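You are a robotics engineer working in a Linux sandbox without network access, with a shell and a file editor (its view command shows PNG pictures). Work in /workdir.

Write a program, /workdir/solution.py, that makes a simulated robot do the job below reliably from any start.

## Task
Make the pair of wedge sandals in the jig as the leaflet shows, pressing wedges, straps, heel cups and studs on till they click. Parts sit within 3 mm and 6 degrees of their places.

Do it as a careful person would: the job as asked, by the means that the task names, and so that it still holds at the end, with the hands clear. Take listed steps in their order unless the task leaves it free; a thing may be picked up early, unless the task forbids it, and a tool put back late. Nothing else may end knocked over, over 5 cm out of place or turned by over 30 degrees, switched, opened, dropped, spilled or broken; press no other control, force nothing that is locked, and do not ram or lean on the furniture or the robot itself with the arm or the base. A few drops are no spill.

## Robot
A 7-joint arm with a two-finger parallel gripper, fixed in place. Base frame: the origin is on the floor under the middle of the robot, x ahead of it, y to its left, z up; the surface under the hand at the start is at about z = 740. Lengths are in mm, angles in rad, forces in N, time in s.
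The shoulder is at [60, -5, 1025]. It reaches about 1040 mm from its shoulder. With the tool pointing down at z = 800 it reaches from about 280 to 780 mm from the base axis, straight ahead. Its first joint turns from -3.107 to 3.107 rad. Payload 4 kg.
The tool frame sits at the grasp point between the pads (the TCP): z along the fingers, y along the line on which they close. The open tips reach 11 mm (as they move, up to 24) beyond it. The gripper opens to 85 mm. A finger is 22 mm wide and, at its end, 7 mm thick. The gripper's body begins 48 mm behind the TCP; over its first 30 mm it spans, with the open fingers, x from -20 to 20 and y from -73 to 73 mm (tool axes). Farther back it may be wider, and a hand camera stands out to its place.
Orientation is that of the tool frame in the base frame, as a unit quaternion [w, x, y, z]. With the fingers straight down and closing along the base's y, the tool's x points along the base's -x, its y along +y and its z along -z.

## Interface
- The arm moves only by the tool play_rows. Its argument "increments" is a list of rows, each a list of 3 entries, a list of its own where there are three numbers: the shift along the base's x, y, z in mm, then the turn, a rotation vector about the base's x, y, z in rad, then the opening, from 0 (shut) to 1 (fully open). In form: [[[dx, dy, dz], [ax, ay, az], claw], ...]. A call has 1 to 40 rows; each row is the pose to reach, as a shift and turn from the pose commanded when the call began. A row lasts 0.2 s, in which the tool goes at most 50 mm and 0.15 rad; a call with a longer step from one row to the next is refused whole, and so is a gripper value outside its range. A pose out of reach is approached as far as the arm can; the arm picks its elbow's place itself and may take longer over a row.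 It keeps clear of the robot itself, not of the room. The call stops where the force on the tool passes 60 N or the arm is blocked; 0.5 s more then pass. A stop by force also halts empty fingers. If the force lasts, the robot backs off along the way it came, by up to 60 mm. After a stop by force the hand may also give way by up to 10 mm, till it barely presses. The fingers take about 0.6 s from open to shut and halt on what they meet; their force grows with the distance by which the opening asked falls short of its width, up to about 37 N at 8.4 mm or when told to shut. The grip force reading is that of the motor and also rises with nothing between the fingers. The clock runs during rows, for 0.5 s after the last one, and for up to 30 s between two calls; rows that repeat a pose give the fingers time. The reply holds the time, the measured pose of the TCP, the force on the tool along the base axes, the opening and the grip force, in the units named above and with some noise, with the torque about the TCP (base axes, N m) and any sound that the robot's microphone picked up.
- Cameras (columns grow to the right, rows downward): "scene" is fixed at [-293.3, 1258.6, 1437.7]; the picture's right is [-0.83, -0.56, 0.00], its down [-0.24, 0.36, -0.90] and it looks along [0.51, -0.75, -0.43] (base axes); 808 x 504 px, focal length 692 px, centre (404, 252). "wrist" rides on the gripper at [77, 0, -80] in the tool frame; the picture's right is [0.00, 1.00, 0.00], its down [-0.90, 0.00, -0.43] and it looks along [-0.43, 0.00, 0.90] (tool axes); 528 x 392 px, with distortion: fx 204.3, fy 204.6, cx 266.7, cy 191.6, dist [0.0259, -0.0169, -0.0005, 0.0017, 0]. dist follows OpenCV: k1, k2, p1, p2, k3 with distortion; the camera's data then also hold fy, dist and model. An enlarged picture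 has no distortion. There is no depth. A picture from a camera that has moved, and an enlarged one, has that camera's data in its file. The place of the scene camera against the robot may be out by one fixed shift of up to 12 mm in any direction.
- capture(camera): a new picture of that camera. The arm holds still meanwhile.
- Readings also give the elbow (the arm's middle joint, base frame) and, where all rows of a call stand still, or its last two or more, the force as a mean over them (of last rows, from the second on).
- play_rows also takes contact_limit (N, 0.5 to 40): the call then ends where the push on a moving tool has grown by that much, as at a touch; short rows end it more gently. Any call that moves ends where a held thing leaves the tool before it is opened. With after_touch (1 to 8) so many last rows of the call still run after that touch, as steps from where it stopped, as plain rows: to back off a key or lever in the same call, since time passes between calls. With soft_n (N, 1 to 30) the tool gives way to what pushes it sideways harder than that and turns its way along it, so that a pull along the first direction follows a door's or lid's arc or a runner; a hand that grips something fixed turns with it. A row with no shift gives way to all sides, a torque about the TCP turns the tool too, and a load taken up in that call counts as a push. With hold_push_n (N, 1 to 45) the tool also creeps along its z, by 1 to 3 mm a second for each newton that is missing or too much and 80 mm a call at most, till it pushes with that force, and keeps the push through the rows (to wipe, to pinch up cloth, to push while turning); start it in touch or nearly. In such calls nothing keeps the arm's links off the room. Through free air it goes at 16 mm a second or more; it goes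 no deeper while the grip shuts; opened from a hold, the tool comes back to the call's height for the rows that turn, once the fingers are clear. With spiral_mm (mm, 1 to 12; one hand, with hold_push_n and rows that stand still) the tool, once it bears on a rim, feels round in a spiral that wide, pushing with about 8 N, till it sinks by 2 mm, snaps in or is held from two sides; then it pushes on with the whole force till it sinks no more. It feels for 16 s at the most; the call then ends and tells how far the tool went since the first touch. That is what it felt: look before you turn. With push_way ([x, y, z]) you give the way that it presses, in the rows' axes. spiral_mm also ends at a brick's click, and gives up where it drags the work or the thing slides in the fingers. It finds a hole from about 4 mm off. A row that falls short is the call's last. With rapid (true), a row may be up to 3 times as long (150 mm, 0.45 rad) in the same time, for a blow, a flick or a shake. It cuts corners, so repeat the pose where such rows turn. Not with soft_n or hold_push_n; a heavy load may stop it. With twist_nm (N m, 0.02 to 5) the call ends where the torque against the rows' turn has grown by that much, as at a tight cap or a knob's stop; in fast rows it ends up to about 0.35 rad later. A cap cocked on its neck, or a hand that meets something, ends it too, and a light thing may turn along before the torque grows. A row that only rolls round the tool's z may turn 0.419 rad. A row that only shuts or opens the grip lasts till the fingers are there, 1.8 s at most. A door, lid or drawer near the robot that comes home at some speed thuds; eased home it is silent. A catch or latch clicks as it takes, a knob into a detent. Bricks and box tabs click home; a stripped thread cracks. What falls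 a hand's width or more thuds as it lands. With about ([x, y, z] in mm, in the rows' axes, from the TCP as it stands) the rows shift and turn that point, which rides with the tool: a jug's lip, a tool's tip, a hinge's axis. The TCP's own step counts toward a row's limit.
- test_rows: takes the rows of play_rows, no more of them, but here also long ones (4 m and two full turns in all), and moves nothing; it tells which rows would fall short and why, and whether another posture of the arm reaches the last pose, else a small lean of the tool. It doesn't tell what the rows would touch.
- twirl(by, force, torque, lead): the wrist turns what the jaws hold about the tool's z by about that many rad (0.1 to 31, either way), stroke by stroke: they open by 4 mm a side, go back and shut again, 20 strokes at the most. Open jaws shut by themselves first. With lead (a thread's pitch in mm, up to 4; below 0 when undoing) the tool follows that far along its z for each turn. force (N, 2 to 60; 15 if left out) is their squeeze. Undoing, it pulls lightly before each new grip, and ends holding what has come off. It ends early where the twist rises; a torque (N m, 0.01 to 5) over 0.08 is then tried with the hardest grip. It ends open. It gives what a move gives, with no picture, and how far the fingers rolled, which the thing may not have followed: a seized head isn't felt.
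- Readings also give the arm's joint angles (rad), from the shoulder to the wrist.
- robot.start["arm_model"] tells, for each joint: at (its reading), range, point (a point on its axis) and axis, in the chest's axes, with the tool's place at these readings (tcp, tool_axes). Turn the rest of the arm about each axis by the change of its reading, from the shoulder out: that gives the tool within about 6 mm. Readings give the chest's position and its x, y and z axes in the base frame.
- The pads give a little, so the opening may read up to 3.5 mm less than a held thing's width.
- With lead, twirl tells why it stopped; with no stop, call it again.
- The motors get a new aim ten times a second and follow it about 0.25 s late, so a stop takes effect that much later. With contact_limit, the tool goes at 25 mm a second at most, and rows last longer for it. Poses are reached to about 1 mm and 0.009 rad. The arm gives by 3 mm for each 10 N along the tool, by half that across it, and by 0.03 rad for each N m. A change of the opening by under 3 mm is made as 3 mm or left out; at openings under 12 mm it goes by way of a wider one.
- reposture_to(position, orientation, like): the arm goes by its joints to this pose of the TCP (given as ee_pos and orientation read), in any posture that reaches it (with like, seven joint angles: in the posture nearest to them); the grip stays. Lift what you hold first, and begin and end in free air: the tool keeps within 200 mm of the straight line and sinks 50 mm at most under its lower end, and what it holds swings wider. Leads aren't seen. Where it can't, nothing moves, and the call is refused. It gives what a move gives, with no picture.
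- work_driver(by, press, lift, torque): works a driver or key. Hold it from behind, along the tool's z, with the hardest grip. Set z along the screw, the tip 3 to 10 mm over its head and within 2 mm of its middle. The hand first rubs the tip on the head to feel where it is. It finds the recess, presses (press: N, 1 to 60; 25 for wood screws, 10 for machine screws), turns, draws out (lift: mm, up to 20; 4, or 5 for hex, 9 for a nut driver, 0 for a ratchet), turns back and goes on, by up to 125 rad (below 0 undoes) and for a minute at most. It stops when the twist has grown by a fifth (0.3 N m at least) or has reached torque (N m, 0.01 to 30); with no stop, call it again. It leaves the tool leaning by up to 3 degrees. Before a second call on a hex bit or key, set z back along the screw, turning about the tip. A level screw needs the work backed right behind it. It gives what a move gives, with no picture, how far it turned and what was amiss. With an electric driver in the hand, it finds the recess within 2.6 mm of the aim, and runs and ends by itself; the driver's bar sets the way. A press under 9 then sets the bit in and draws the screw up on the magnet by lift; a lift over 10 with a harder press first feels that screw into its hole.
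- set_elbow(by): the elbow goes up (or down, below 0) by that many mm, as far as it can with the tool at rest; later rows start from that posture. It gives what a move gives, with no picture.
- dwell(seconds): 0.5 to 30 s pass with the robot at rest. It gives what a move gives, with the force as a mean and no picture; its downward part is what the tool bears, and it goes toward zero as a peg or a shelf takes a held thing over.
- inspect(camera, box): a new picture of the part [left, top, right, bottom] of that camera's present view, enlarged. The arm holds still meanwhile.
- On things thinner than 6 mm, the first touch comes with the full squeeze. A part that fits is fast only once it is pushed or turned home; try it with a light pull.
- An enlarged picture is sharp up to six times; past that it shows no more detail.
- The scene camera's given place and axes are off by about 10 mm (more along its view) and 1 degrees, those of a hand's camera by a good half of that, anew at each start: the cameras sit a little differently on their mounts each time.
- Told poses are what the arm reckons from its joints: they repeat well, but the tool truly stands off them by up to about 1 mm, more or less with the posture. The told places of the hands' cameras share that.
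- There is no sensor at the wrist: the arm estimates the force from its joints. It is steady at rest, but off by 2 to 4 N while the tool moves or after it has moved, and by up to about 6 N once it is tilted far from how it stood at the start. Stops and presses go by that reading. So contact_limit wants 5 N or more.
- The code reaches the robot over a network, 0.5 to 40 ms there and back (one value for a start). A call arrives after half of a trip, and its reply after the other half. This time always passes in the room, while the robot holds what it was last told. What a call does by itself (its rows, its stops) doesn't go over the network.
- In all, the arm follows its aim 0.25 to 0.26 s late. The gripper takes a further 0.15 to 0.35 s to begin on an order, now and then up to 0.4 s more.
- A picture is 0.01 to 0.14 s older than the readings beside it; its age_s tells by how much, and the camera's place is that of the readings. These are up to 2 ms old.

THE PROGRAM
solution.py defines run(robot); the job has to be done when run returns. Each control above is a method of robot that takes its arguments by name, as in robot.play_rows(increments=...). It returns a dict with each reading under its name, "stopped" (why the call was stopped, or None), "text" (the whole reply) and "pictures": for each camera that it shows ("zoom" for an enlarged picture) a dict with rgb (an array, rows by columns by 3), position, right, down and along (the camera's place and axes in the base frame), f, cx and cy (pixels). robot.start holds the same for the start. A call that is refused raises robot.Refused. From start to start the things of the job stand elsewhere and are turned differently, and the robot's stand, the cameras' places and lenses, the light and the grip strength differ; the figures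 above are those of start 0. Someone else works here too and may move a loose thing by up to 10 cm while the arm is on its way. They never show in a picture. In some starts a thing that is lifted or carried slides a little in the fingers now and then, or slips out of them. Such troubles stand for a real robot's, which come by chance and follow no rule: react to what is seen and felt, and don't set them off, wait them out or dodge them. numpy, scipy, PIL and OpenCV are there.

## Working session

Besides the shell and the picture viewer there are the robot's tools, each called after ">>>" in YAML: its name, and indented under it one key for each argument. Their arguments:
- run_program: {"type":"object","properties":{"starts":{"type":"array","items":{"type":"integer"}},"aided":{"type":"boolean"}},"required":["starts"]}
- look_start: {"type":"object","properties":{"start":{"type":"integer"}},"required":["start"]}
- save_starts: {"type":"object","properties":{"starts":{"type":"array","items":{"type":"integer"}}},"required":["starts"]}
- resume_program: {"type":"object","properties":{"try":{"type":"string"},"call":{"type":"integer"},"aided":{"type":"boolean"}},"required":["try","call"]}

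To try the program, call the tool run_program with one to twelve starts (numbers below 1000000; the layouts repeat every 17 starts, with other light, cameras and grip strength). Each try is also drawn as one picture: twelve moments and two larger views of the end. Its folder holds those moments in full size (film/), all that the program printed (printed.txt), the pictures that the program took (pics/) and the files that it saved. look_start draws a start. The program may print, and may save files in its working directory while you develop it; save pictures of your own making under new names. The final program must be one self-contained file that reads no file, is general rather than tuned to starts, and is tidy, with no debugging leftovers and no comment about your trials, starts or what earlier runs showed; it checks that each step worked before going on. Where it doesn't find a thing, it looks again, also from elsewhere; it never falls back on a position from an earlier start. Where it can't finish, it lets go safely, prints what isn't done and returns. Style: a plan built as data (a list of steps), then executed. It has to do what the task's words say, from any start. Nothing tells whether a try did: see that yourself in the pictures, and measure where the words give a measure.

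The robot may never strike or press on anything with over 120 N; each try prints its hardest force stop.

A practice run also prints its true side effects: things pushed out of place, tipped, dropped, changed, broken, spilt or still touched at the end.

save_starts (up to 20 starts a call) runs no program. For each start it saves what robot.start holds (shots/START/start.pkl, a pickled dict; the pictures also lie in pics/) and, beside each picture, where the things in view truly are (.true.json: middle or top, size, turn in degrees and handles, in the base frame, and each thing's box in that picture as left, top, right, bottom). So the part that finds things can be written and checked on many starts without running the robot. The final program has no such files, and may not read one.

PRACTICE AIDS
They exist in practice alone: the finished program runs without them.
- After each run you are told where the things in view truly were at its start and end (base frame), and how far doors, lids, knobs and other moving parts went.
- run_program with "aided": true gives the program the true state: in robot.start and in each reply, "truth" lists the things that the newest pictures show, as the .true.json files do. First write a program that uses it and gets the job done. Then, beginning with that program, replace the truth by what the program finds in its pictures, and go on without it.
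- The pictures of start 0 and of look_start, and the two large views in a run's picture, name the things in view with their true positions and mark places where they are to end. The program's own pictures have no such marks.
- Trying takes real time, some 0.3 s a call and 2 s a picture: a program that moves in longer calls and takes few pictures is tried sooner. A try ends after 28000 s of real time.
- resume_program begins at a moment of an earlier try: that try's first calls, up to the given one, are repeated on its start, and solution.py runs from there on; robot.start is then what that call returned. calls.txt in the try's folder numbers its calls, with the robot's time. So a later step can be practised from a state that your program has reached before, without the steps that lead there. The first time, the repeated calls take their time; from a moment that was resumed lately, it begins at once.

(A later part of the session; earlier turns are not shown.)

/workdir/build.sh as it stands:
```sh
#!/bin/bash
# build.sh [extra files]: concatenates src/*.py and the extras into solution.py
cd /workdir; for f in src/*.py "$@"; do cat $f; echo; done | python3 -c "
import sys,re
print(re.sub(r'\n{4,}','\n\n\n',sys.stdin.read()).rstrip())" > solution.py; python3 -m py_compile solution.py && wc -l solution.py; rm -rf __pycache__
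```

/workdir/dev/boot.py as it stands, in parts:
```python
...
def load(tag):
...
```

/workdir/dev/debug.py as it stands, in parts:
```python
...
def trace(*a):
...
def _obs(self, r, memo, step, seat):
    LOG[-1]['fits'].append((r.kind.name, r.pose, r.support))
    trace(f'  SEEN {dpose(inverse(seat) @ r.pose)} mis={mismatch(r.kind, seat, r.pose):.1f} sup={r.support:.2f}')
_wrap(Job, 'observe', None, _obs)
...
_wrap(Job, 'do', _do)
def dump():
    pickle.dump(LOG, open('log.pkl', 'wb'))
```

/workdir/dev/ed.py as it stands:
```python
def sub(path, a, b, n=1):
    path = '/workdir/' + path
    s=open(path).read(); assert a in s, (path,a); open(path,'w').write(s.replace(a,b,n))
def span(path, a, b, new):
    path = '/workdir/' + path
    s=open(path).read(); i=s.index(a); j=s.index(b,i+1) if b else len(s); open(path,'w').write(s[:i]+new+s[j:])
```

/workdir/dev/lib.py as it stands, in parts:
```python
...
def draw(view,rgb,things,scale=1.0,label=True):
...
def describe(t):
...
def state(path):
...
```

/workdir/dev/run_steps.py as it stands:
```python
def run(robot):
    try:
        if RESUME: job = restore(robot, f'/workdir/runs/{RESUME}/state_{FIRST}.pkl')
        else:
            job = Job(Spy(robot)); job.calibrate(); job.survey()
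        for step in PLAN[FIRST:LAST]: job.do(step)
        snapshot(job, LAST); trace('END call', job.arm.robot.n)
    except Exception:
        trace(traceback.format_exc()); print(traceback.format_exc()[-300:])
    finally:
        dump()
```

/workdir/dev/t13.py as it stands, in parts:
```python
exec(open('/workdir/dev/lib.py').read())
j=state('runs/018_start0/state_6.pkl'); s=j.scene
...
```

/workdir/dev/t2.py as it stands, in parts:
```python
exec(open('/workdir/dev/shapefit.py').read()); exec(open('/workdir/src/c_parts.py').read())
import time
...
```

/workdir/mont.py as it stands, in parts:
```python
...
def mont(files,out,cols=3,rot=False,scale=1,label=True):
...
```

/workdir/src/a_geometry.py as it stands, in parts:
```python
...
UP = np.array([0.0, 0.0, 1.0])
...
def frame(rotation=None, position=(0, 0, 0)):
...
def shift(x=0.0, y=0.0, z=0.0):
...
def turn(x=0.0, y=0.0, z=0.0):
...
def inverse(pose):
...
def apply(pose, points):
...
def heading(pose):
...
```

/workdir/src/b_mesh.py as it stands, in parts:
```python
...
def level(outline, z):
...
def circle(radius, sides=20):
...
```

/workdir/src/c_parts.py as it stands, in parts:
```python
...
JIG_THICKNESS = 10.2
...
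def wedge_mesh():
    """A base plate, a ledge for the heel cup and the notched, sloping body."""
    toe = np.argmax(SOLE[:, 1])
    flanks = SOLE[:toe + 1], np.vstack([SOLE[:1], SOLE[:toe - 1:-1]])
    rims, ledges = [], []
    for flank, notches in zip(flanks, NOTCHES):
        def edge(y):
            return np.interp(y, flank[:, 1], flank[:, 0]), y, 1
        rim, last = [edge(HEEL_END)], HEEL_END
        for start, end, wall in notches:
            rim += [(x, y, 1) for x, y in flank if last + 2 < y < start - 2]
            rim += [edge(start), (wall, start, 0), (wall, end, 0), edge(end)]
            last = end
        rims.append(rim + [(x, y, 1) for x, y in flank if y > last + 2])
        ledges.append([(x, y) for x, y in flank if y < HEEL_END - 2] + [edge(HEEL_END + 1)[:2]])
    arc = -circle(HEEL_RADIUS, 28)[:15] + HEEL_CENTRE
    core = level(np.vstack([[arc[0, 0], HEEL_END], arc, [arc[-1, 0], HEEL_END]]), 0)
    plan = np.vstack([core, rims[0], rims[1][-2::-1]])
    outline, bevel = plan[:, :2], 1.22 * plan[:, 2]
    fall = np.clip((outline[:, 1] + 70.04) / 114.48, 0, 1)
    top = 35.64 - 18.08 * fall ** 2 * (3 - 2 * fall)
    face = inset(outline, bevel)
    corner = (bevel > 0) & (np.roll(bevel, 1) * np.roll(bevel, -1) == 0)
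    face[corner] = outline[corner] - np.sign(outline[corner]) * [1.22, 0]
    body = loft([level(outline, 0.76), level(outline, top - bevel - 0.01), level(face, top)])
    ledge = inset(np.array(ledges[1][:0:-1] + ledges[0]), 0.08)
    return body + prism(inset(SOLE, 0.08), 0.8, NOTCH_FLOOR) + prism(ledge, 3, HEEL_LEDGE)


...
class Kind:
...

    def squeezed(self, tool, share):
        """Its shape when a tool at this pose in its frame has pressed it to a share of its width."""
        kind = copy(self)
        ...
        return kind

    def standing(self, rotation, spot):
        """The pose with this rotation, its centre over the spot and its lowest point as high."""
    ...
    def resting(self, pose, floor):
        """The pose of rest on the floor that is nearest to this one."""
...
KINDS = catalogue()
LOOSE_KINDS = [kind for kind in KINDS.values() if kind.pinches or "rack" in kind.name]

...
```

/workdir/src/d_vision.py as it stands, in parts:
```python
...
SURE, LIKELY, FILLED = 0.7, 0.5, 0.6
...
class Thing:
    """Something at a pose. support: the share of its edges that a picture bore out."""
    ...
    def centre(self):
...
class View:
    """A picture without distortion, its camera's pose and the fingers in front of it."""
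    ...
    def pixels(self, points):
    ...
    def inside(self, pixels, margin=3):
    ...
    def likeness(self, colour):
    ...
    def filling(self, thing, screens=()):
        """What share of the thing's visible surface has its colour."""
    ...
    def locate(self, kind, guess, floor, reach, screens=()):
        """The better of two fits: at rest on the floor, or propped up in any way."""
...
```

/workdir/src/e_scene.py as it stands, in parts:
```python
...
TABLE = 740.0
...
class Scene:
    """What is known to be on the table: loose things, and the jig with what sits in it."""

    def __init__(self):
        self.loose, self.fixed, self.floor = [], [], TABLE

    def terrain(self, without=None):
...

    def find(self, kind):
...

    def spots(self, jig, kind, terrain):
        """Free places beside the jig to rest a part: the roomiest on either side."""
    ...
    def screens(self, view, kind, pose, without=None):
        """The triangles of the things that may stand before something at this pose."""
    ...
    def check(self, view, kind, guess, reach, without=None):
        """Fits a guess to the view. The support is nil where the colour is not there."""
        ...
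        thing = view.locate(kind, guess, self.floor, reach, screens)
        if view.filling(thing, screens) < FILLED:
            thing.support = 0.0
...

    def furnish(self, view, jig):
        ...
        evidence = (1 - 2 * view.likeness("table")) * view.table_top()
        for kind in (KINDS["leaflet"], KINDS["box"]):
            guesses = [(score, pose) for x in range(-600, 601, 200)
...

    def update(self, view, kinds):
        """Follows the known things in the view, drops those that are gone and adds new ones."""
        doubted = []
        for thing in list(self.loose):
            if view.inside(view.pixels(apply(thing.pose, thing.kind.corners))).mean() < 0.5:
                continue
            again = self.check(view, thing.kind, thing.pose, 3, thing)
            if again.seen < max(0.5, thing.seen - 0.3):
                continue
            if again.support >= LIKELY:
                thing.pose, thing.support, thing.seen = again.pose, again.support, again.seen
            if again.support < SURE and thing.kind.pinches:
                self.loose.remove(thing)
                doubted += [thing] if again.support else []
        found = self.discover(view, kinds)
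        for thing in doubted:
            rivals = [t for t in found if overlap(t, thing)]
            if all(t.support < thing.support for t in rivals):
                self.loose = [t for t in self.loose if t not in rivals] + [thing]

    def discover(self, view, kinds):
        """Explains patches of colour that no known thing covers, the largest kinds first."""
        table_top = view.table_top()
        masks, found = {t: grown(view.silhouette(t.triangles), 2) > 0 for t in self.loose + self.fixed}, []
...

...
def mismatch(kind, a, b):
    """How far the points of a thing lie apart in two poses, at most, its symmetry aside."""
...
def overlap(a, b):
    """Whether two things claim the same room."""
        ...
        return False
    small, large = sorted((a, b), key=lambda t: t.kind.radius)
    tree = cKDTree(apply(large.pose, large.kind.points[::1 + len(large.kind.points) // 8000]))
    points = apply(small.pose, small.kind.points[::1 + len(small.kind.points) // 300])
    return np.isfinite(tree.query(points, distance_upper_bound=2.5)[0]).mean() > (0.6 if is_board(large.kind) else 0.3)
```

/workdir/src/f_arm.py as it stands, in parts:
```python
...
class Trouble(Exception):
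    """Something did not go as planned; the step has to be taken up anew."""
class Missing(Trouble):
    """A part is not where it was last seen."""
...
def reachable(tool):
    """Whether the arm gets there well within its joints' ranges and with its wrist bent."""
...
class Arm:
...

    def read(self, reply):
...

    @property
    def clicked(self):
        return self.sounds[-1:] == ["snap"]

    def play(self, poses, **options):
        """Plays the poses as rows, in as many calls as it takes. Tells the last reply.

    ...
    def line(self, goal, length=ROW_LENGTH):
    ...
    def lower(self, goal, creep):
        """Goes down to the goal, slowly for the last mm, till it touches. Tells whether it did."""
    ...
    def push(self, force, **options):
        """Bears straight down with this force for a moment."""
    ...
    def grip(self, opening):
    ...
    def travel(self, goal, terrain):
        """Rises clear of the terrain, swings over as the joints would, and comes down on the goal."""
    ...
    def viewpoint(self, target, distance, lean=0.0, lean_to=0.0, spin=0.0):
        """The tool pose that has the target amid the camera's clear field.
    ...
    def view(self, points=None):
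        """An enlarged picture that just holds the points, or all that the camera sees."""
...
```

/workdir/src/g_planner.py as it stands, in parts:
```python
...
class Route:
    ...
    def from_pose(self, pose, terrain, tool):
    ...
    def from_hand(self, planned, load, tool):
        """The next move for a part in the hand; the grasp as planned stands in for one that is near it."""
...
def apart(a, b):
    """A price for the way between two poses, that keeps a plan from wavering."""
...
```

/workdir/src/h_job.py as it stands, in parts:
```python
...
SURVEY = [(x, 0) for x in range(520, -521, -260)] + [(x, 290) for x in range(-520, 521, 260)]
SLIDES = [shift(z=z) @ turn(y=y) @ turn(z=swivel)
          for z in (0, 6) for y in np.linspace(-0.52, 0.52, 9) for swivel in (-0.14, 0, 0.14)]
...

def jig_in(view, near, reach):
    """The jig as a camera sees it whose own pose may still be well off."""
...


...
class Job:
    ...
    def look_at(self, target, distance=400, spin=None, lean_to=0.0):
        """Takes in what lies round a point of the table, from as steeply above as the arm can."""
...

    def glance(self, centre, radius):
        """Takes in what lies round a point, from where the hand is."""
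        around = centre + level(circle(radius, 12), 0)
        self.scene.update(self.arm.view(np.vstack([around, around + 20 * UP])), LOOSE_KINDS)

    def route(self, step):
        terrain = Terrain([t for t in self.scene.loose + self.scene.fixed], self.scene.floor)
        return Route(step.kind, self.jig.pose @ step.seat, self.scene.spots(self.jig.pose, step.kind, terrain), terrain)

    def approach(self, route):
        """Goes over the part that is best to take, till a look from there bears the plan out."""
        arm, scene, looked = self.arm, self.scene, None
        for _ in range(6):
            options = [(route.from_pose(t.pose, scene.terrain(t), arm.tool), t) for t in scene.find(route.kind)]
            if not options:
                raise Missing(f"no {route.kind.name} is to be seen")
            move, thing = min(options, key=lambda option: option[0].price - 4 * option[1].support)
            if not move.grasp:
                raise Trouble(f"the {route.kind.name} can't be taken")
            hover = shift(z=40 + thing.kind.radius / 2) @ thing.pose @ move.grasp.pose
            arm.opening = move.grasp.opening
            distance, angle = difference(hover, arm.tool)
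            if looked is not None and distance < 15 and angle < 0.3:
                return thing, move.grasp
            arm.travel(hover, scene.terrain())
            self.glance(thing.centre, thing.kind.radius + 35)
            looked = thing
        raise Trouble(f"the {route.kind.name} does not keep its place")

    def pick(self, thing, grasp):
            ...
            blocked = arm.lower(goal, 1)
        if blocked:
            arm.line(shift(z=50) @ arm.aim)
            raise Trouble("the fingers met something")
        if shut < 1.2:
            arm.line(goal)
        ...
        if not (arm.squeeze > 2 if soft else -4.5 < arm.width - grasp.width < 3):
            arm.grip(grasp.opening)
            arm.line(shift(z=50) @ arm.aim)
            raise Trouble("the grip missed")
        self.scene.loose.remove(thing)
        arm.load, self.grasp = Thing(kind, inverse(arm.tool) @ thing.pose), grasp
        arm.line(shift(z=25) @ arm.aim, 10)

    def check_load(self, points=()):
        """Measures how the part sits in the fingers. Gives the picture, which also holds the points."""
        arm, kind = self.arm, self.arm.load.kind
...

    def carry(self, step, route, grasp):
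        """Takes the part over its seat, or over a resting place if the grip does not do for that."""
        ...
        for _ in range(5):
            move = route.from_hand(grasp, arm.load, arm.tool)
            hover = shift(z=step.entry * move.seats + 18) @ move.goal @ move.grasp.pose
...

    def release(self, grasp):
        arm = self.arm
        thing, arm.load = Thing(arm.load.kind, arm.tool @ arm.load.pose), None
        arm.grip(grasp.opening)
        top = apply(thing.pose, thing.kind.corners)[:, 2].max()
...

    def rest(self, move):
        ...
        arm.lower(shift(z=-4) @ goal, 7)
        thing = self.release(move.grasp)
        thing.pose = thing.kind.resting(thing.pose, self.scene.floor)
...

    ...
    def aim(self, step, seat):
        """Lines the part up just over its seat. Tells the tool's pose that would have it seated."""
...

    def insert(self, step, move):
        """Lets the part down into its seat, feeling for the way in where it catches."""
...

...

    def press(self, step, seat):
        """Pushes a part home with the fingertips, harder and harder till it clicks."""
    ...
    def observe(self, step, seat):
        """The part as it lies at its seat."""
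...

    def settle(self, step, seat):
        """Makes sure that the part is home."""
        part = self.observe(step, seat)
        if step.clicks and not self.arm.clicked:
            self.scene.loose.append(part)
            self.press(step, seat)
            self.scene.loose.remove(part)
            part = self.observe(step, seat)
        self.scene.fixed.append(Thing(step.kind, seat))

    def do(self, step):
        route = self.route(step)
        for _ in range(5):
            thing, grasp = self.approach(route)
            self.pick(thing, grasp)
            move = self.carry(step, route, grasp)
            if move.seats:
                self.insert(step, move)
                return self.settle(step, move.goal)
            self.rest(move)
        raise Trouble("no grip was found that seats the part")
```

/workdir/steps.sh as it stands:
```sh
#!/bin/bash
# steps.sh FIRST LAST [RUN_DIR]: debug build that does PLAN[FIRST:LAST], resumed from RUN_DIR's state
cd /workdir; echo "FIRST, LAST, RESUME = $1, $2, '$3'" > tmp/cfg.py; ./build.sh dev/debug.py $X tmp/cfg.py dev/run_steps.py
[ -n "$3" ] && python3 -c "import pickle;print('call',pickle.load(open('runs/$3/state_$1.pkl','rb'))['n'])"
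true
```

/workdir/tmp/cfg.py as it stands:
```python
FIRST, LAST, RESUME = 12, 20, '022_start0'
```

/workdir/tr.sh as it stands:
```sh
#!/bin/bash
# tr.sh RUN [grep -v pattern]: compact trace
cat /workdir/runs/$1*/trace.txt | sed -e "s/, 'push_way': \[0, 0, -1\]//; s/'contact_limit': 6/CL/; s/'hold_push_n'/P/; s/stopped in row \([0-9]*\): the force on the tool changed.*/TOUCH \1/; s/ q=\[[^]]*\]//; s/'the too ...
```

View /workdir/tmp/a.png

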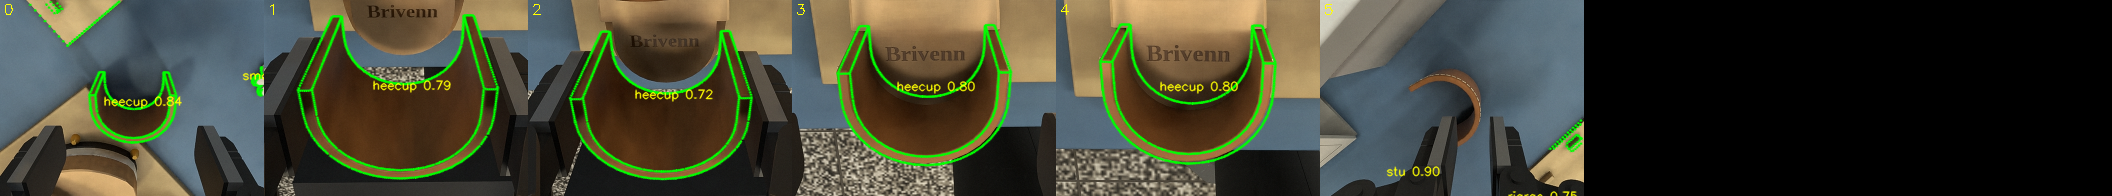

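```bash
cd /workdir; cat >> dev/lib.py <<'E'
def logview(run,i):
    e=pickle.load(open(glob.glob(f'/workdir/runs/{run}*/log.pkl')[0],'rb'))[i]
    return View(e['pic'],e['tool']@e['mount'],e['fingers'].astype(float),e['blue']),e
E
cat > dev/t11.py <<'E'
exec(open('/workdir/dev/lib.py').read())
v,e=logview('025',5); j=state('runs/025_start0/state_13.pkl'); s=j.scene
t=s.find(KINDS['heel cup'])[0]; sc=s.screens(v,t.kind,t.pose,t); f=v.locate(t.kind,t.pose,s.floor,3,sc); print(describe(f),v.filling(f,sc),len(sc))
im=draw(v,e['pic']['rgb'],[f],1.3); lk=cv2.resize((v.likeness('brown')*255).astype(np.uint8),None,fx=1.3,fy=1.3)
mont([im,cv2.cvtColor(lk,cv2.COLOR_GRAY2BGR),cv2.resize(e['pic']['rgb'][...,::-1]*v.open[...,None].astype(np.uint8),None,fx=1.3,fy=1.3)],'tmp/a.png',3)
E
python3 dev/t11.py
```

```text
heel cup         c=[ 742.7 -283.6  760.6] yaw=-14.5 tilt=0.0 sup=0.82 seen=0.88 0.5932446 2
```

View /workdir/tmp/a.png

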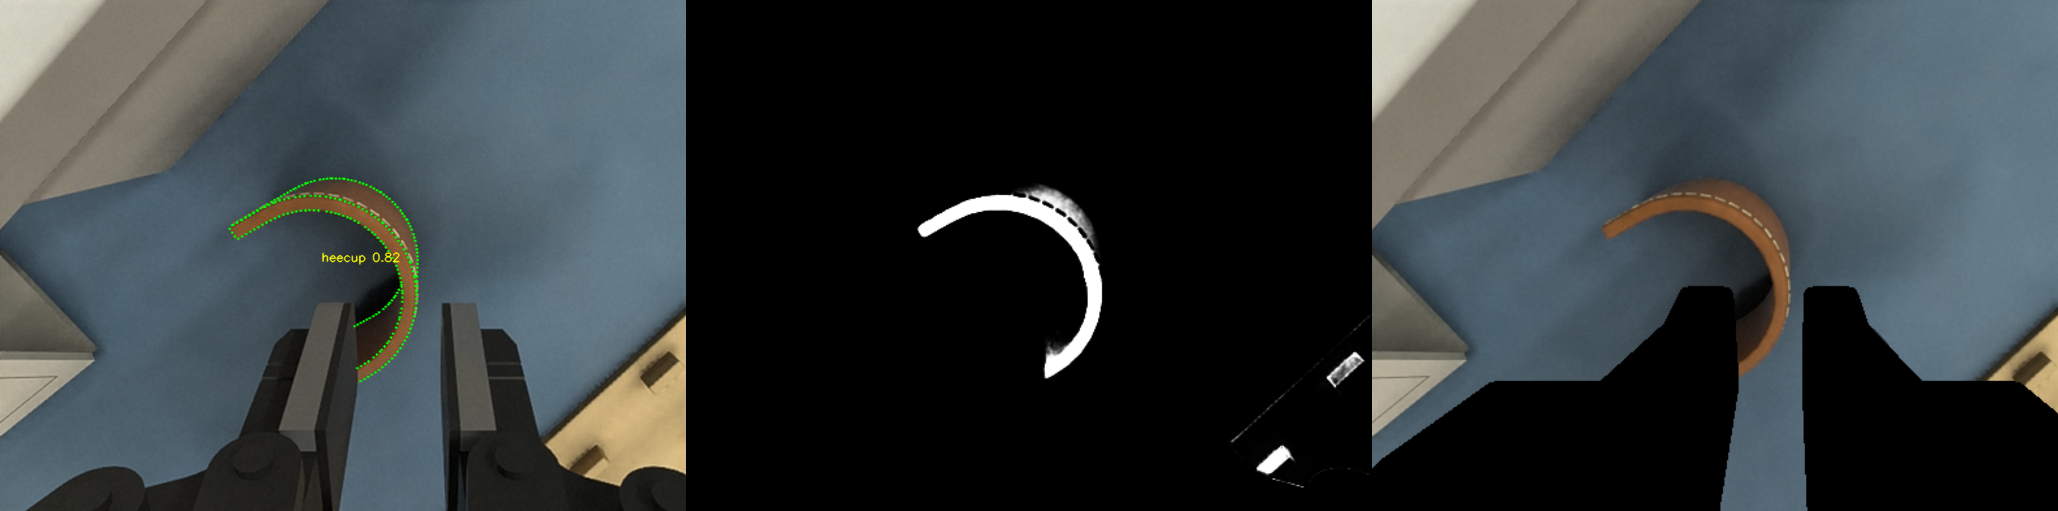

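```bash
cd /workdir; python3 - <<'E'
exec(open('/workdir/dev/lib.py').read())
j=state('runs/025_start0/state_13.pkl')
for t in j.scene.loose:
    if 'flower' in t.kind.name: print(describe(t))
E
python3 - <<'E'
exec(open('dev/ed.py').read())
p='src/e_scene.py'
sub(p,'if view.filling(thing, screens) < FILLED:','if view.filling(thing, screens) < (FILLED if thing.support < SURE else FILLED / 2):')
sub(p,'''    small, large = sorted((a, b), key=lambda t: t.kind.radius)
''','''    small, large = sorted((a, b), key=lambda t: t.kind.radius)
    if large.kind in FURNITURE:
        x, y, _ = apply(inverse(large.pose), small.centre) - large.kind.centre
        return bool((np.abs([x, y]) < np.ptp(large.kind.corners, axis=0)[:2] / 2 + 8).all())
''')
sub(p,'for kind in (KINDS["leaflet"], KINDS["box"]):','for kind in FURNITURE:')
sub('src/c_parts.py','LOOSE_KINDS =','FURNITURE = [KINDS["leaflet"], KINDS["box"]]\nLOOSE_KINDS =')
sub(p,'self.loose, self.fixed, self.floor = [], [], TABLE','self.loose, self.fixed, self.gone, self.floor = [], [], [], TABLE')
sub(p,'''    """What is known to be on the table: loose things, and the jig with what sits in it."""''','''    """What is known to be on the table: loose things, and the jig with what sits in it.

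    gone: the things that are no longer where they were seen.
    """''')
span(p,'        doubted = []','    def discover(','''        doubted = []
        for thing in list(self.loose):
            if view.inside(view.pixels(apply(thing.pose, thing.kind.corners))).mean() < 0.5:
                continue
            again = self.check(view, thing.kind, thing.pose, 3, thing)
            if again.seen < max(0.5, thing.seen - 0.3):
                continue
            if again.support >= LIKELY:
                thing.pose, thing.support, thing.seen = again.pose, again.support, again.seen
            if again.support < SURE and thing.kind.pinches:
                self.loose.remove(thing)
                doubted.append((thing, again.support))
        found = self.discover(view, kinds)
        for thing, support in doubted:
            rivals = [t for t in found if overlap(t, thing)]
            if support and all(t.support < thing.support for t in rivals):
                self.loose = [t for t in self.loose if t not in rivals] + [thing]
            elif not any(t.kind is thing.kind for t in found):
                self.gone.append(thing)

''')
p='src/f_arm.py'
sub(p,'''    @property
    def clicked(self):''','''    @property
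    def holding(self):
        return self.load is not None and self.squeeze > 2 and self.width > 2

    @property
    def clicked(self):''')
p='src/h_job.py'
span(p,'    def glance(','    def route(','''    def glance(self, centre, radius):
        """Takes in what lies round a point, from where the hand is."""
        around = centre + level(circle(radius, 12), 0)
        self.scene.update(self.arm.view(np.vstack([around, around + 20 * UP])), LOOSE_KINDS)

    def follow_up(self):
        """Looks round the places from which things have gone."""
        gone, self.scene.gone = self.scene.gone, []
        for thing in gone:
            self.look_at(np.r_[thing.centre[:2], self.scene.floor], 330)
        self.scene.gone = []

    def search(self, kind):
        """Looks all over the table for a sort of part, from nearer and from other sides each time."""
        for distance, spin, lean_to in SEARCHES:
            places = [apply(self.jig.pose, [x, y, -JIG_THICKNESS]) for x, y in search_grid(distance)]
            while places:
                places.sort(key=lambda place: -np.linalg.norm(place - self.arm.tool[:3, 3]))
                self.look_at(places.pop(), distance, spin, lean_to)
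                if self.scene.find(kind):
                    return
        raise Missing(f"no {kind.name} is to be found")

''')
sub(p,'''        for _ in range(6):
            options = [(route.from_pose(t.pose, scene.terrain(t), arm.tool), t) for t in scene.find(route.kind)]
            if not options:
                raise Missing(f"no {route.kind.name} is to be seen")
''','''        for _ in range(8):
            self.follow_up()
            if not scene.find(route.kind):
                self.search(route.kind)
            options = [(route.from_pose(t.pose, scene.terrain(t), arm.tool), t) for t in scene.find(route.kind)]
''')
sub(p,'if looked is not None and distance < 15','if looked is thing and distance < 15')
sub(p,'''            looked = thing
''','''            looked = min(scene.find(route.kind), key=lambda t: np.linalg.norm(t.centre - thing.centre), default=None)
''')
sub(p,'''        if blocked:
            arm.line(shift(z=50) @ arm.aim)
            raise Trouble("the fingers met something")
''','''        if blocked:
            raise Trouble("the fingers met something")
''')
sub(p,'''            arm.grip(grasp.opening)
            arm.line(shift(z=50) @ arm.aim)
            raise''','''            arm.grip(grasp.opening)
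            raise''')
sub(p,'''        arm.line(shift(z=25) @ arm.aim, 10)
''','''        arm.line(shift(z=25) @ arm.aim, 10)
        if not arm.holding:
            raise Trouble("the part slipped out")
''')
sub(p,'''def carry(self, step, route, grasp):''','''def carry(self, step, route):''')
sub(p,'route.from_hand(grasp, arm.load','route.from_hand(self.grasp, arm.load')
sub(p,'''    def release(self, grasp):
        arm = self.arm
        thing, arm.load = Thing(arm.load.kind, arm.tool @ arm.load.pose), None
        arm.grip(grasp.opening)''','''    def release(self):
        arm = self.arm
        thing, arm.load = Thing(arm.load.kind, arm.tool @ arm.load.pose), None
        arm.grip(self.grasp.opening)''')
sub(p,'thing = self.release(move.grasp)','thing = self.release()')
span(p,'    def insert(','    def press(','''    def insert(self, step, seat):
        """Lets the part down into its seat, feeling for the way in where it catches."""
        arm = self.arm
        for _ in range(3):
            home = self.aim(step, seat)
            arm.sounds.clear()
            arm.lower(shift(z=-3) @ home, step.entry + 6)
            for over, options in ((2.5 if step.clicks else 0.8, {}), (3, {"spiral_mm": 2})):
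                if arm.tool[2, 3] > home[2, 3] + over and arm.holding and not arm.clicked:
                    arm.push(10, **options)
            is_in = arm.tool[2, 3] < home[2, 3] + 3.5
            if is_in and step.clicks and arm.holding and not arm.clicked:
                arm.push(np.clip(0.55 * arm.squeeze, 8, 20))
            if arm.force[2] > 6:
                arm.push(3)
            if is_in or arm.clicked or not arm.holding:
                return self.release()
        raise Trouble("the part does not go in")

''')
span(p,'    def settle(',None,'''    def settle(self, step, seat):
        """Makes sure that the part is home: by its click if it has one, and by its looks."""
        arm, scene = self.arm, self.scene
        for tries in range(3):
            part = self.observe(step, seat)
            off = step.kind.offset(seat, part.pose) if part.support > LIKELY else np.inf
            if arm.clicked if step.clicks else off < 2:
                scene.fixed.append(Thing(step.kind, seat))
                return
            if off == np.inf:
                arm.travel(arm.viewpoint(part.centre, 200, 0.3, 0, 1.2 * tries - 0.6), scene.terrain())
            elif off < 6:
                scene.loose.append(part)
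                self.press(step, seat)
                scene.loose.remove(part)
        (scene.loose if part.support > LIKELY else scene.gone).append(part)
        raise Trouble("the part is not home")

    def fetch_and_seat(self, step, route):
        for _ in range(6):
            self.pick(*self.approach(route))
            move = self.carry(step, route)
            if move.seats:
                self.insert(step, move.goal)
                return self.settle(step, move.goal)
            self.rest(move)
        raise Trouble("no grip was found that seats the part")

    def set_down(self):
        """Puts what is in the hand on a free place of the table, as nearly at rest as the arm can."""
        arm, scene, load = self.arm, self.scene, self.arm.load
        terrain = scene.terrain()
        rest = frame(load.kind.resting(arm.tool @ load.pose, scene.floor)[:3, :3])
        goals = [load.kind.standing(turn(z=yaw) @ rest, spot) @ inverse(load.pose)
                 for spot in scene.spots(self.jig.pose, load.kind, terrain) for yaw in np.arange(12) * np.pi / 6]
        goal = min(goals, key=lambda goal: apart(arm.tool, goal) + 9 * ~reachable(goal), default=arm.aim)
        arm.travel(shift(z=35) @ goal, terrain)
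        arm.lower(shift(z=-10) @ goal, 15)
        scene.gone.append(self.release())

    def recover(self):
        """Gets the hand empty and clear, and looks at where it went wrong."""
        arm, scene = self.arm, self.scene
        place = arm.tool[:3, 3].copy()
        arm.line(shift(z=max(scene.floor + 170 - place[2], 30)) @ arm.aim, 15)
        if arm.holding:
            self.set_down()
        arm.load, arm.opening = None, 70
        self.look_at(np.r_[place[:2], scene.floor], 330)

    def do(self, step):
        """Takes one step of the plan; after any trouble it takes it up anew."""
        for _ in range(ATTEMPTS):
            try:
                return self.fetch_and_seat(step, self.route(step))
            except Missing:
                raise
            except Trouble as trouble:
                print(f"{step.title}: {trouble}")
                self.recover()
        raise Trouble(f"the {step.title} would not go on")
''')
sub(p,'''SLIDES =''','''SEARCHES = (400, 0.9, 0.0), (280, -0.9, 0.0), (330, 2.2, 1.0)
ATTEMPTS = 6
SLIDES =''')
sub(p,'''def jig_in(''','''def search_grid(distance):
    return [(x, y) for x in np.linspace(-560, 560, int(2200 / distance)) for y in np.linspace(-20, 330, int(1000 / distance))]


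def jig_in(''')
sub('src/c_parts.py','''    def squeezed(''','''    def offset(self, seat, pose):
        """How far it is off its seat, at the worst point; a round thing may be spun in any way."""
        if len(self.symmetries) > 2:
            pose = pose @ turn(z=-heading(inverse(seat) @ pose))
        return mismatch(self, seat, pose)

    def squeezed(''')
sub('dev/debug.py',"mis={mismatch(r.kind, seat, r.pose):.1f}","mis={r.kind.offset(seat, r.pose):.1f}")
sub('dev/debug.py',"def dump():","""_print = print
def print(*a):
    _print(*a); trace('!!', *a)
def dump():""")
sub('dev/run_steps.py',"print(traceback.format_exc()[-300:])","_print(traceback.format_exc()[-150:])")
E
./steps.sh 13 20 025_start0
```

```text
large flower     c=[542.9 508.6 743.1] yaw=33.9 tilt=0.0 sup=0.81 seen=1.00
small flower     c=[719.6 226.4 742.8] yaw=-5.6 tilt=0.0 sup=0.85 seen=1.00
small flower     c=[707.7  83.8 742.8] yaw=57.2 tilt=0.0 sup=0.68 seen=0.85
large flower     c=[712.3  -2.8 743.1] yaw=14.4 tilt=0.0 sup=0.82 seen=0.86
1753 solution.py
call 448
```

>>> resume_program:
  try: "025_start0"
  call: 448

```text
start 0: the program crashed; ended at 836 s after 0 calls; force stops 0; side effects: none; picture: runs/026_start0/film.png
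truly, at the start (base frame, mm): left outsole middle [442.0, 235.0, 752.0], turned -87.0 degrees; left midsole middle [435.0, 347.0, 744.0], turned -90.0 degrees; large flower middle [543.0, 509.0, 743.0], turned 34.0 degrees; small flower middle [720.0, 226.0, 743.0], turned -126.0 degrees; right outsole middle [436.0, -130.0, 752.0], turned 104.0 degrees; right midsole middle [450.0, -259.0, 744.0], turned -90.0 degrees; large flower middle [713.0, -3.0, 743.0], turned -88.0 degrees; small flower middle [708.0, 84.0, 743.0], turned 117.0 degrees; left cork wedge middle [404.0, 539.0, 758.0], turned -3.0 degrees; left toe strap middle [735.0, 395.0, 751.0], turned 86.0 degrees; narrow strap middle [833.0, 304.0, 749.0], turned 48.0 degrees; instep strap middle [643.0, 205.0, 754.0], turned 47.0 degrees; heel cup middle [612.0, 141.0, 761.0], turned -38.0 degrees; flower stud middle [691.0, 305.0, 746.0], turned -173.0 degrees; right cork wedge middle [457.0, -438.0, 758.0], turned -151.0 degrees; right toe strap middle [629.0, -414.0, 755.0], turned 78.0 degrees
truly, at the end (base frame, mm): left outsole middle [459.0, 108.0, 762.0], turned -90.0 degrees; left midsole middle [459.0, 108.0, 762.0], turned -90.0 degrees; large flower middle [543.0, 509.0, 743.0], turned 34.0 degrees; small flower middle [720.0, 226.0, 743.0], turned -126.0 degrees; right outsole middle [459.0, -8.0, 762.0], turned -90.0 degrees; right midsole middle [459.0, -8.0, 762.0], turned -90.0 degrees; large flower middle [713.0, -3.0, 743.0], turned -88.0 degrees; small flower middle [708.0, 84.0, 743.0], turned 117.0 degrees; left cork wedge middle [459.0, 108.0, 785.0], turned -90.0 degrees; left toe strap middle [522.0, 107.0, 808.0], turned -90.0 degrees; narrow strap middle [472.0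, -12.0, 805.0], turned -90.0 degrees; instep strap middle [425.0, -12.0, 815.0], turned 90.0 degrees; heel cup middle [363.0, 111.0, 814.0], turned -90.0 degrees; flower stud middle [691.0, 305.0, 746.0], turned -173.0 degrees; right cork wedge middle [459.0, -8.0, 785.0], turned -90.0 degrees; right toe strap middle [522.0, -7.0, 808.0], turned -90.0 degrees
Traceback (most recent call last):
  File "solution.py", line 1748, in run
    for step in PLAN[FIRST:LAST]: job.do(step)
                                  ~~~~~~^^^^^^
  File "solution.py", line 1691, in g
    memo = before(self, *a, **k) if before else None
           ~~~~~~^^^^^^^^^^^^^^^
  File "solution.py", line 1733, in _do
    trace(f'STEP {i} {step.title} call={self.arm.robot.n} t={self.arm.robot.t:.0f} cpu={_time.process_time():.0f}')
    ~~~~~^^^^^^^^^^^^^^^^^^^^^^^^^^^^^^^^^^^^^^^^^^^^^^^^^^^^^^^^^^^^^^^^^^^^^^^^^^^^^^^^^^^^^^^^^^^^^^^^^^^^^^^^^^
  File "solution.py", line 1656, in trace
    print(*a, file=_trace)
    ~~~~~^^^^^^^^^^^^^^^^^
TypeError: print() got an unexpected keyword argument 'file'

During handling of the above exception, another exception occurred:

Traceback (most recent call last):
  File "solution.py", line 1751, in run
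    trace(traceback.format_exc()); _print(traceback.format_exc()[-150:])
    ~~~~~^^^^^^^^^^^^^^^^^^^^^^^^
  File "solution.py", line 1656, in trace
    print(*a, file=_trace)
    ~~~~~^^^^^^^^^^^^^^^^^
TypeError: print() got an unexpected keyword argument 'file'
```

```bash
cd /workdir; ./tr.sh 026 'play\[[0-9]*\] d=[^{]*$\|^ #.*CL.*w=[0-9.]*/0 $'; python3 dev/show.py 026 -c 8 -s 0.5
```

```text
Traceback (most recent call last):
  File "/workdir/dev/show.py", line 8, in <module>
    mont(ims,'/workdir/tmp/a.png',a.c)
    ~~~~^^^^^^^^^^^^^^^^^^^^^^^^^^^^^^
  File "/workdir/mont.py", line 10, in mont
    h=max(i.shape[0] for i in ims); w=max(i.shape[1] for i in ims)
ValueError: max() iterable argument is empty
```

View /workdir/tmp/a.png

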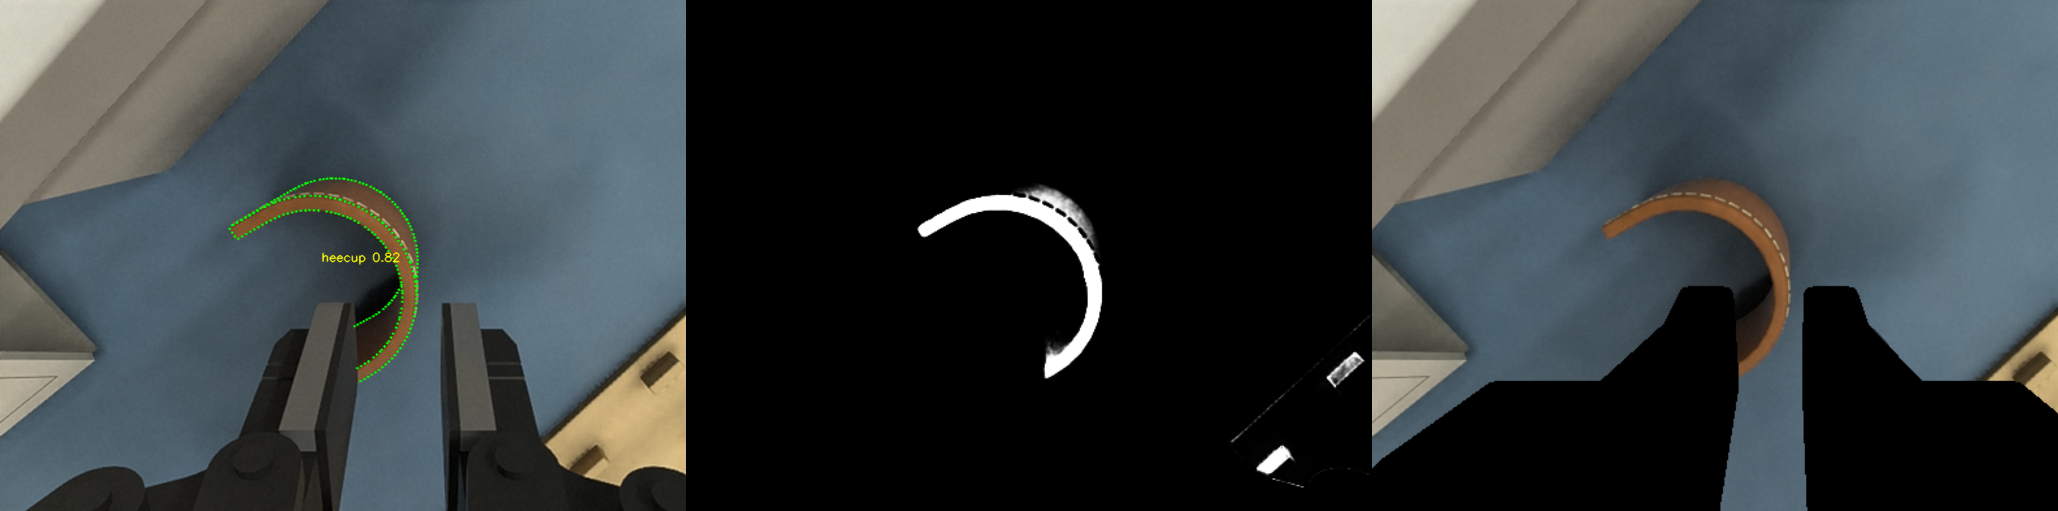

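```bash
cd /workdir; sed -i 's/^    print(\*a, file=_trace)/    _print(*a, file=_trace)/' dev/debug.py; ./steps.sh 13 20 025_start0
```

```text
1753 solution.py
call 448
```

>>> resume_program:
  try: "025_start0"
  call: 448

```text
start 0: the program ran to its end; ended at 1083 s after 158 calls; force stops 0; side effects: none; picture: runs/027_start0/film.png
truly, at the start (base frame, mm): left outsole middle [442.0, 235.0, 752.0], turned -87.0 degrees; left midsole middle [435.0, 347.0, 744.0], turned -90.0 degrees; large flower middle [543.0, 509.0, 743.0], turned 34.0 degrees; small flower middle [720.0, 226.0, 743.0], turned -126.0 degrees; right outsole middle [436.0, -130.0, 752.0], turned 104.0 degrees; right midsole middle [450.0, -259.0, 744.0], turned -90.0 degrees; large flower middle [713.0, -3.0, 743.0], turned -88.0 degrees; small flower middle [708.0, 84.0, 743.0], turned 117.0 degrees; left cork wedge middle [404.0, 539.0, 758.0], turned -3.0 degrees; left toe strap middle [735.0, 395.0, 751.0], turned 86.0 degrees; narrow strap middle [833.0, 304.0, 749.0], turned 48.0 degrees; instep strap middle [643.0, 205.0, 754.0], turned 47.0 degrees; heel cup middle [612.0, 141.0, 761.0], turned -38.0 degrees; flower stud middle [691.0, 305.0, 746.0], turned -173.0 degrees; right cork wedge middle [457.0, -438.0, 758.0], turned -151.0 degrees; right toe strap middle [629.0, -414.0, 755.0], turned 78.0 degrees
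truly, at the end (base frame, mm): left outsole middle [459.0, 108.0, 762.0], turned -90.0 degrees; left midsole middle [459.0, 108.0, 762.0], turned -90.0 degrees; large flower middle [522.0, 107.0, 824.0], turned 12.0 degrees; small flower middle [522.0, 107.0, 831.0], turned -151.0 degrees; right outsole middle [459.0, -8.0, 762.0], turned -90.0 degrees; right midsole middle [459.0, -8.0, 762.0], turned -90.0 degrees; large flower middle [522.0, -7.0, 824.0], turned -90.0 degrees; small flower middle [709.0, 83.0, 743.0], turned 117.0 degrees; left cork wedge middle [459.0, 108.0, 785.0], turned -90.0 degrees; left toe strap middle [522.0, 107.0, 808.0], turned -90.0 degrees; narrow strap middle [472.0, -12.0, 805.0], turned -90.0 degrees; instep strap middle [425.0, -12.0, 815.0], turned 90.0 degrees; heel cup middle [363.0, 111.0, 814.0], turned -90.0 degrees; flower stud middle [691.0, 305.0, 746.0], turned -173.0 degrees; right cork wedge middle [459.0, -8.0, 785.0], turned -90.0 degrees; right toe strap middle [522.0, -7.0, 808.0], turned -90.0 degrees
left small flower: the grip missed
right small flower: the grip missed
right small flower: the grip missed
right small flower: the grip missed
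right small flower: the grip missed
right small flower: the grip missed
right small flower: the grip missed
ile "solution.py", line 1647, in do
    raise Trouble(f"the {step.title} would not go on")
<run_path>.Trouble: the right small flower would not go on
```

```bash
cd /workdir; ./tr.sh 027 'play\[[0-9]*\] d=[^{]*$\|^ #.*CL.*w=[0-9.]*/0 $'; python3 dev/show.py 027 -c 8 -s 0.5
```

```text
STEP 13 right heel cup call=448 t=0 cpu=1
 PICK heel cup c=[ 742.6 -283.7 760.6] yaw=-14.6 tilt=0.1 sup=0.81 seen=0.88 w=7.6 lean=13 goal=[ 726.05 -290.12 785.86]
 load sup=0.50 moved [-3.47 -1.92 8.88] [ 2.7 1.5 -5.9]
 REST [ 402.62 -432.33 739.75] [ 0. 0. -30.] price=6.6 goal=[ 380.38 -441.68 795.45]
 #458 855.8s play[8] d=[ -0. 0. -16.] {CL} p=[380.3, -441.9, 791.6] F=[0.2, -1.5, -2.0] w=6.8/36 
 PICK heel cup c=[ 398. -440.3 760.7] yaw=-30.1 tilt=0.0 sup=1.00 seen=1.00 w=55.6 lean=0 goal=[ 403.49 -430.86 777.55]
 load sup=0.73 moved [-4.98 -0.17 1.15] [-0.1 1. 5. ]
 load sup=0.69 moved [ 0.72 0.1 -0.82] [ 0. -0.4 -1. ]
 base [-0.43 0.34 -0.66] [ 0.02 -0. -0.07]
 load sup=0.71 moved [-0. -0.01 0.02] [0. 0. 0.]
 base [-0.24 0.4 -0.74] [0.02 0. 0.06]
 AIMED goal=[378. -9.48 830.27] off [-0.1 0.18 13.03] [0.03 0.3 0.05]
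 #474 884.0s play[14] d=[ 0. -0. -16.] {CL} p=[378.3, -9.5, 832.2] F=[-0.6, 1.8, -0.4] w=56.4/19 TOUCH 11
 #475 885.6s play[5] d=[0. 0. 0.] {P: 10.505} p=[378.2, -9.4, 831.8] F=[-3.2, 1.9, 10.2] w=56.4/18 
 #476 887.1s play[5] d=[0. 0. 0.] {P: 3.0} p=[378.3, -9.5, 832.0] F=[-1.6, 1.8, 2.9] w=56.4/19 
 base [-0.43 0.35 -0.5 ] [ 0.01 -0.01 -0.02]
 SEEN [0.07 0.07 1.58] [-0.57 0.08 0.23] mis=1.9 sup=0.78
 #481 894.1s play[14] d=[ 0. -0. -42.8] {CL} p=[368.8, -9.6, 858.3] F=[0.3, -0.6, -1.1] w=44.4/0 TOUCH 11
 #482 895.6s play[5] d=[0. 0. 0.] {P: 24.0} p=[369.1, -9.4, 857.5] F=[-5.8, -0.5, 23.9] w=46.0/5 
 #483 897.7s play[5] d=[0. 0. 0.] {P: 28.0} p=[368.9, -9.2, 856.6] F=[-7.1, -1.1, 25.3] w=45.6/6 {'heard': 'snap'}
 #484 899.0s play[5] d=[0. 0. 0.] {P: 3.0} p=[368.8, -9.4, 857.1] F=[-0.7, -1.5, -2.4] w=43.6/0 stopped in row 4: the held thing left the tool; the commande 
 base [-0.35 0.38 -0.59] [ 0.01 -0. -0.01]
 SEEN [-0.03 -0.16 0.83] [-0.85 0.11 0.41] mis=1.3 sup=0.81
STEP 14 left large flower call=486 t=900 cpu=11
 PICK large flower c=[543.4 508.5 743.1] yaw=33.8 tilt=0.0 sup=0.82 seen=1.00 w=44.0 lean=0 goal=[543.53 507.67 762.33]
 #490 909.3s play[10] d=[ 0.1 0.1 -25.2] {CL} p=[543.6, 507.9, 760.0] F=[0.2, -0.8, -2.1] w=53.6/0 TOUCH 10
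 load sup=0.77 moved [-0.86 0.82 0.37] [-0.1 -0.1 0.8]
 load sup=0.76 moved [-0.02 -0.01 -0.01] [ 0.2 -0.1 0.1]
 base [-0.21 0.62 0.38] [ 0.13 0.13 -0.1 ]
 AIMED goal=[522.39 107.23 842.75] off [ 0.21 0.17 22.85] [-0.18 -0.09 -0.12]
 #499 924.2s play[21] d=[ -0. -0. -24.4] {CL} p=[522.8, 107.4, 842.7] F=[0.0, -0.7, -0.2] w=43.2/37 TOUCH 21
 base [-0.12 0.93 0.58] [ 0.07 0.01 -0.12]
 SEEN [0.5 0.01 0.16] [-0.13 -0.08 -0.15] mis=0.5 sup=0.83
STEP 15 right large flower call=502 t=927 cpu=12
 PICK large flower c=[712.4 -2.9 743.1] yaw=14.4 tilt=0.0 sup=0.84 seen=1.00 w=44.0 lean=0 goal=[712.91 -2.28 762.36]
 #506 933.6s play[10] d=[ 0. 0.1 -25.2] {CL} p=[712.6, -1.9, 760.3] F=[0.8, -0.5, -1.4] w=54.0/0 TOUCH 10
 load sup=0.77 moved [-1.04 -0.83 0.58] [ 0.1 -0. 0.2]
 load sup=0.77 moved [ 0.04 -0.01 -0.06] [0. 0.1 0. ]
 base [-0.39 0.5 0.05] [ 0.06 -0.02 -0.38]
 AIMED goal=[522.01 -7.03 842.44] off [-0.31 0.13 21.86] [-0.16 -0.09 0.28]
 #515 948.0s play[21] d=[ 0.1 -0. -24.2] {CL} p=[522.0, -6.7, 842.5] F=[-0.6, -1.4, -1.1] w=45.6/36 TOUCH 21
 base [-0.71 0.33 -0.41] [ 0.06 0.07 -0.4 ]
 SEEN [ 0.21 -0.25 0.88] [-0.24 -0.03 0.27] mis=1.0 sup=0.83
STEP 16 left small flower call=518 t=950 cpu=14
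 PICK small flower c=[719.9 225.9 742.8] yaw=-5.6 tilt=0.0 sup=0.86 seen=1.00 w=27.8 lean=0 goal=[719.89 225.88 764.21]
 #522 958.3s play[10] d=[ 0. -0. -23.7] {CL} p=[719.5, 226.0, 762.8] F=[1.0, 0.0, -0.6] w=37.6/0 TOUCH 10
!! left small flower: the grip missed
 + small flower c=[707.9 84.5 742.8] yaw=-2.5 tilt=0.0 sup=0.69 seen=1.00
 + stud c=[690.2 305.2 746.1] yaw=10.3 tilt=0.0 sup=0.69 seen=1.00
 - stud c=[689.4 307.8 743.9] yaw=7.5 tilt=1.1 sup=0.97 seen=1.00
 - small flower c=[707.9 84.6 742.8] yaw=57.5 tilt=0.0 sup=0.66 seen=1.00
 PICK small flower c=[719. 226.2 742.8] yaw=-5.6 tilt=0.0 sup=0.87 seen=1.00 w=27.8 lean=0 goal=[718.97 226.16 764.21]
 #532 974.4s play[10] d=[ -0.1 0.1 -23.6] {CL} p=[719.2, 225.9, 762.7] F=[0.0, -0.3, -2.1] w=38.0/0 TOUCH 10
 load sup=0.79 moved [ 0.24 -0.16 0.08] [-0.1 0.1 0.3]
 load sup=0.78 moved [-0.01 -0.01 -0.01] [0.1 0. 0. ]
 base [-0.36 0.59 0.32] [ 0.1 0.02 -0.23]
 AIMED goal=[521.35 107.6 850.35] off [-0.05 -0.1 16.05] [0.27 0.27 0.21]
 #541 986.9s play[16] d=[ 0. 0. -18.8] {CL} p=[521.8, 107.4, 851.2] F=[-0.6, 0.6, -1.7] w=30.0/37 TOUCH 16
 #542 988.5s play[5] d=[0. 0. 0.] {P: 10.0} p=[521.9, 107.5, 851.1] F=[-3.8, -0.4, 9.2] w=30.0/37 
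 #543 990.0s play[5] d=[0. 0. 0.] {P: 3.0} p=[521.9, 107.5, 851.1] F=[-2.2, 0.0, 3.4] w=30.0/37 
 base [-0.25 0.93 0.28] [ 0.08 0.09 -0.03]
 SEEN [0.25 0.3 0.73] [ 0.1 -0.05 -0.84] mis=0.8 sup=0.89
STEP 17 right small flower call=546 t=993 cpu=18
 PICK small flower c=[708. 84.2 742.8] yaw=-2.6 tilt=0.0 sup=0.86 seen=1.00 w=27.8 lean=0 goal=[708.02 84.25 764.21]
 #550 999.9s play[10] d=[ 0.2 0. -23.5] {CL} p=[707.6, 84.5, 762.9] F=[-1.0, -0.3, -0.4] w=37.6/0 TOUCH 10
!! right small flower: the grip missed
 PICK small flower c=[708.2 83.5 742.8] yaw=-2.6 tilt=0.0 sup=0.84 seen=1.00 w=27.8 lean=0 goal=[708.21 83.52 764.21]
 #560 1014.9s play[10] d=[ -0.1 0. -23.7] {CL} p=[708.7, 83.6, 763.0] F=[-0.1, 1.2, -1.6] w=38.0/0 TOUCH 10
!! right small flower: the grip missed
 PICK small flower c=[708. 83.1 742.8] yaw=-2.6 tilt=0.0 sup=0.86 seen=1.00 w=27.8 lean=0 goal=[708.04 83.14 764.21]
 #570 1030.5s play[10] d=[ 0. 0.1 -23.7] {CL} p=[708.0, 83.4, 762.7] F=[1.1, 0.4, -2.1] w=38.0/0 TOUCH 10
!! right small flower: the grip missed
 PICK small flower c=[708.1 83.2 742.8] yaw=-2.5 tilt=0.0 sup=0.83 seen=1.00 w=27.8 lean=0 goal=[708.13 83.17 764.21]
 #580 1045.6s play[10] d=[ -0. -0. -23.6] {CL} p=[707.8, 83.1, 762.7] F=[-0.7, -0.3, -2.3] w=38.0/0 TOUCH 10
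!! right small flower: the grip missed
 PICK small flower c=[708.5 83.2 742.8] yaw=-2.6 tilt=0.0 sup=0.86 seen=1.00 w=27.8 lean=0 goal=[708.53 83.21 764.21]
 #590 1060.6s play[10] d=[ 0.1 0. -23.6] {CL} p=[708.3, 83.1, 762.7] F=[0.7, -0.6, -0.9] w=38.0/0 TOUCH 10
!! right small flower: the grip missed
 PICK small flower c=[708.4 82.8 742.8] yaw=-2.5 tilt=0.0 sup=0.84 seen=1.00 w=27.8 lean=0 goal=[708.42 82.76 764.21]
 #600 1075.6s play[10] d=[ 0. 0. -23.8] {CL} p=[708.6, 82.7, 762.9] F=[0.5, -0.7, -1.9] w=38.0/0 TOUCH 10
!! right small flower: the grip missed
Traceback (most recent call last):
<run_path>.Trouble: the right small flower would not go on
```

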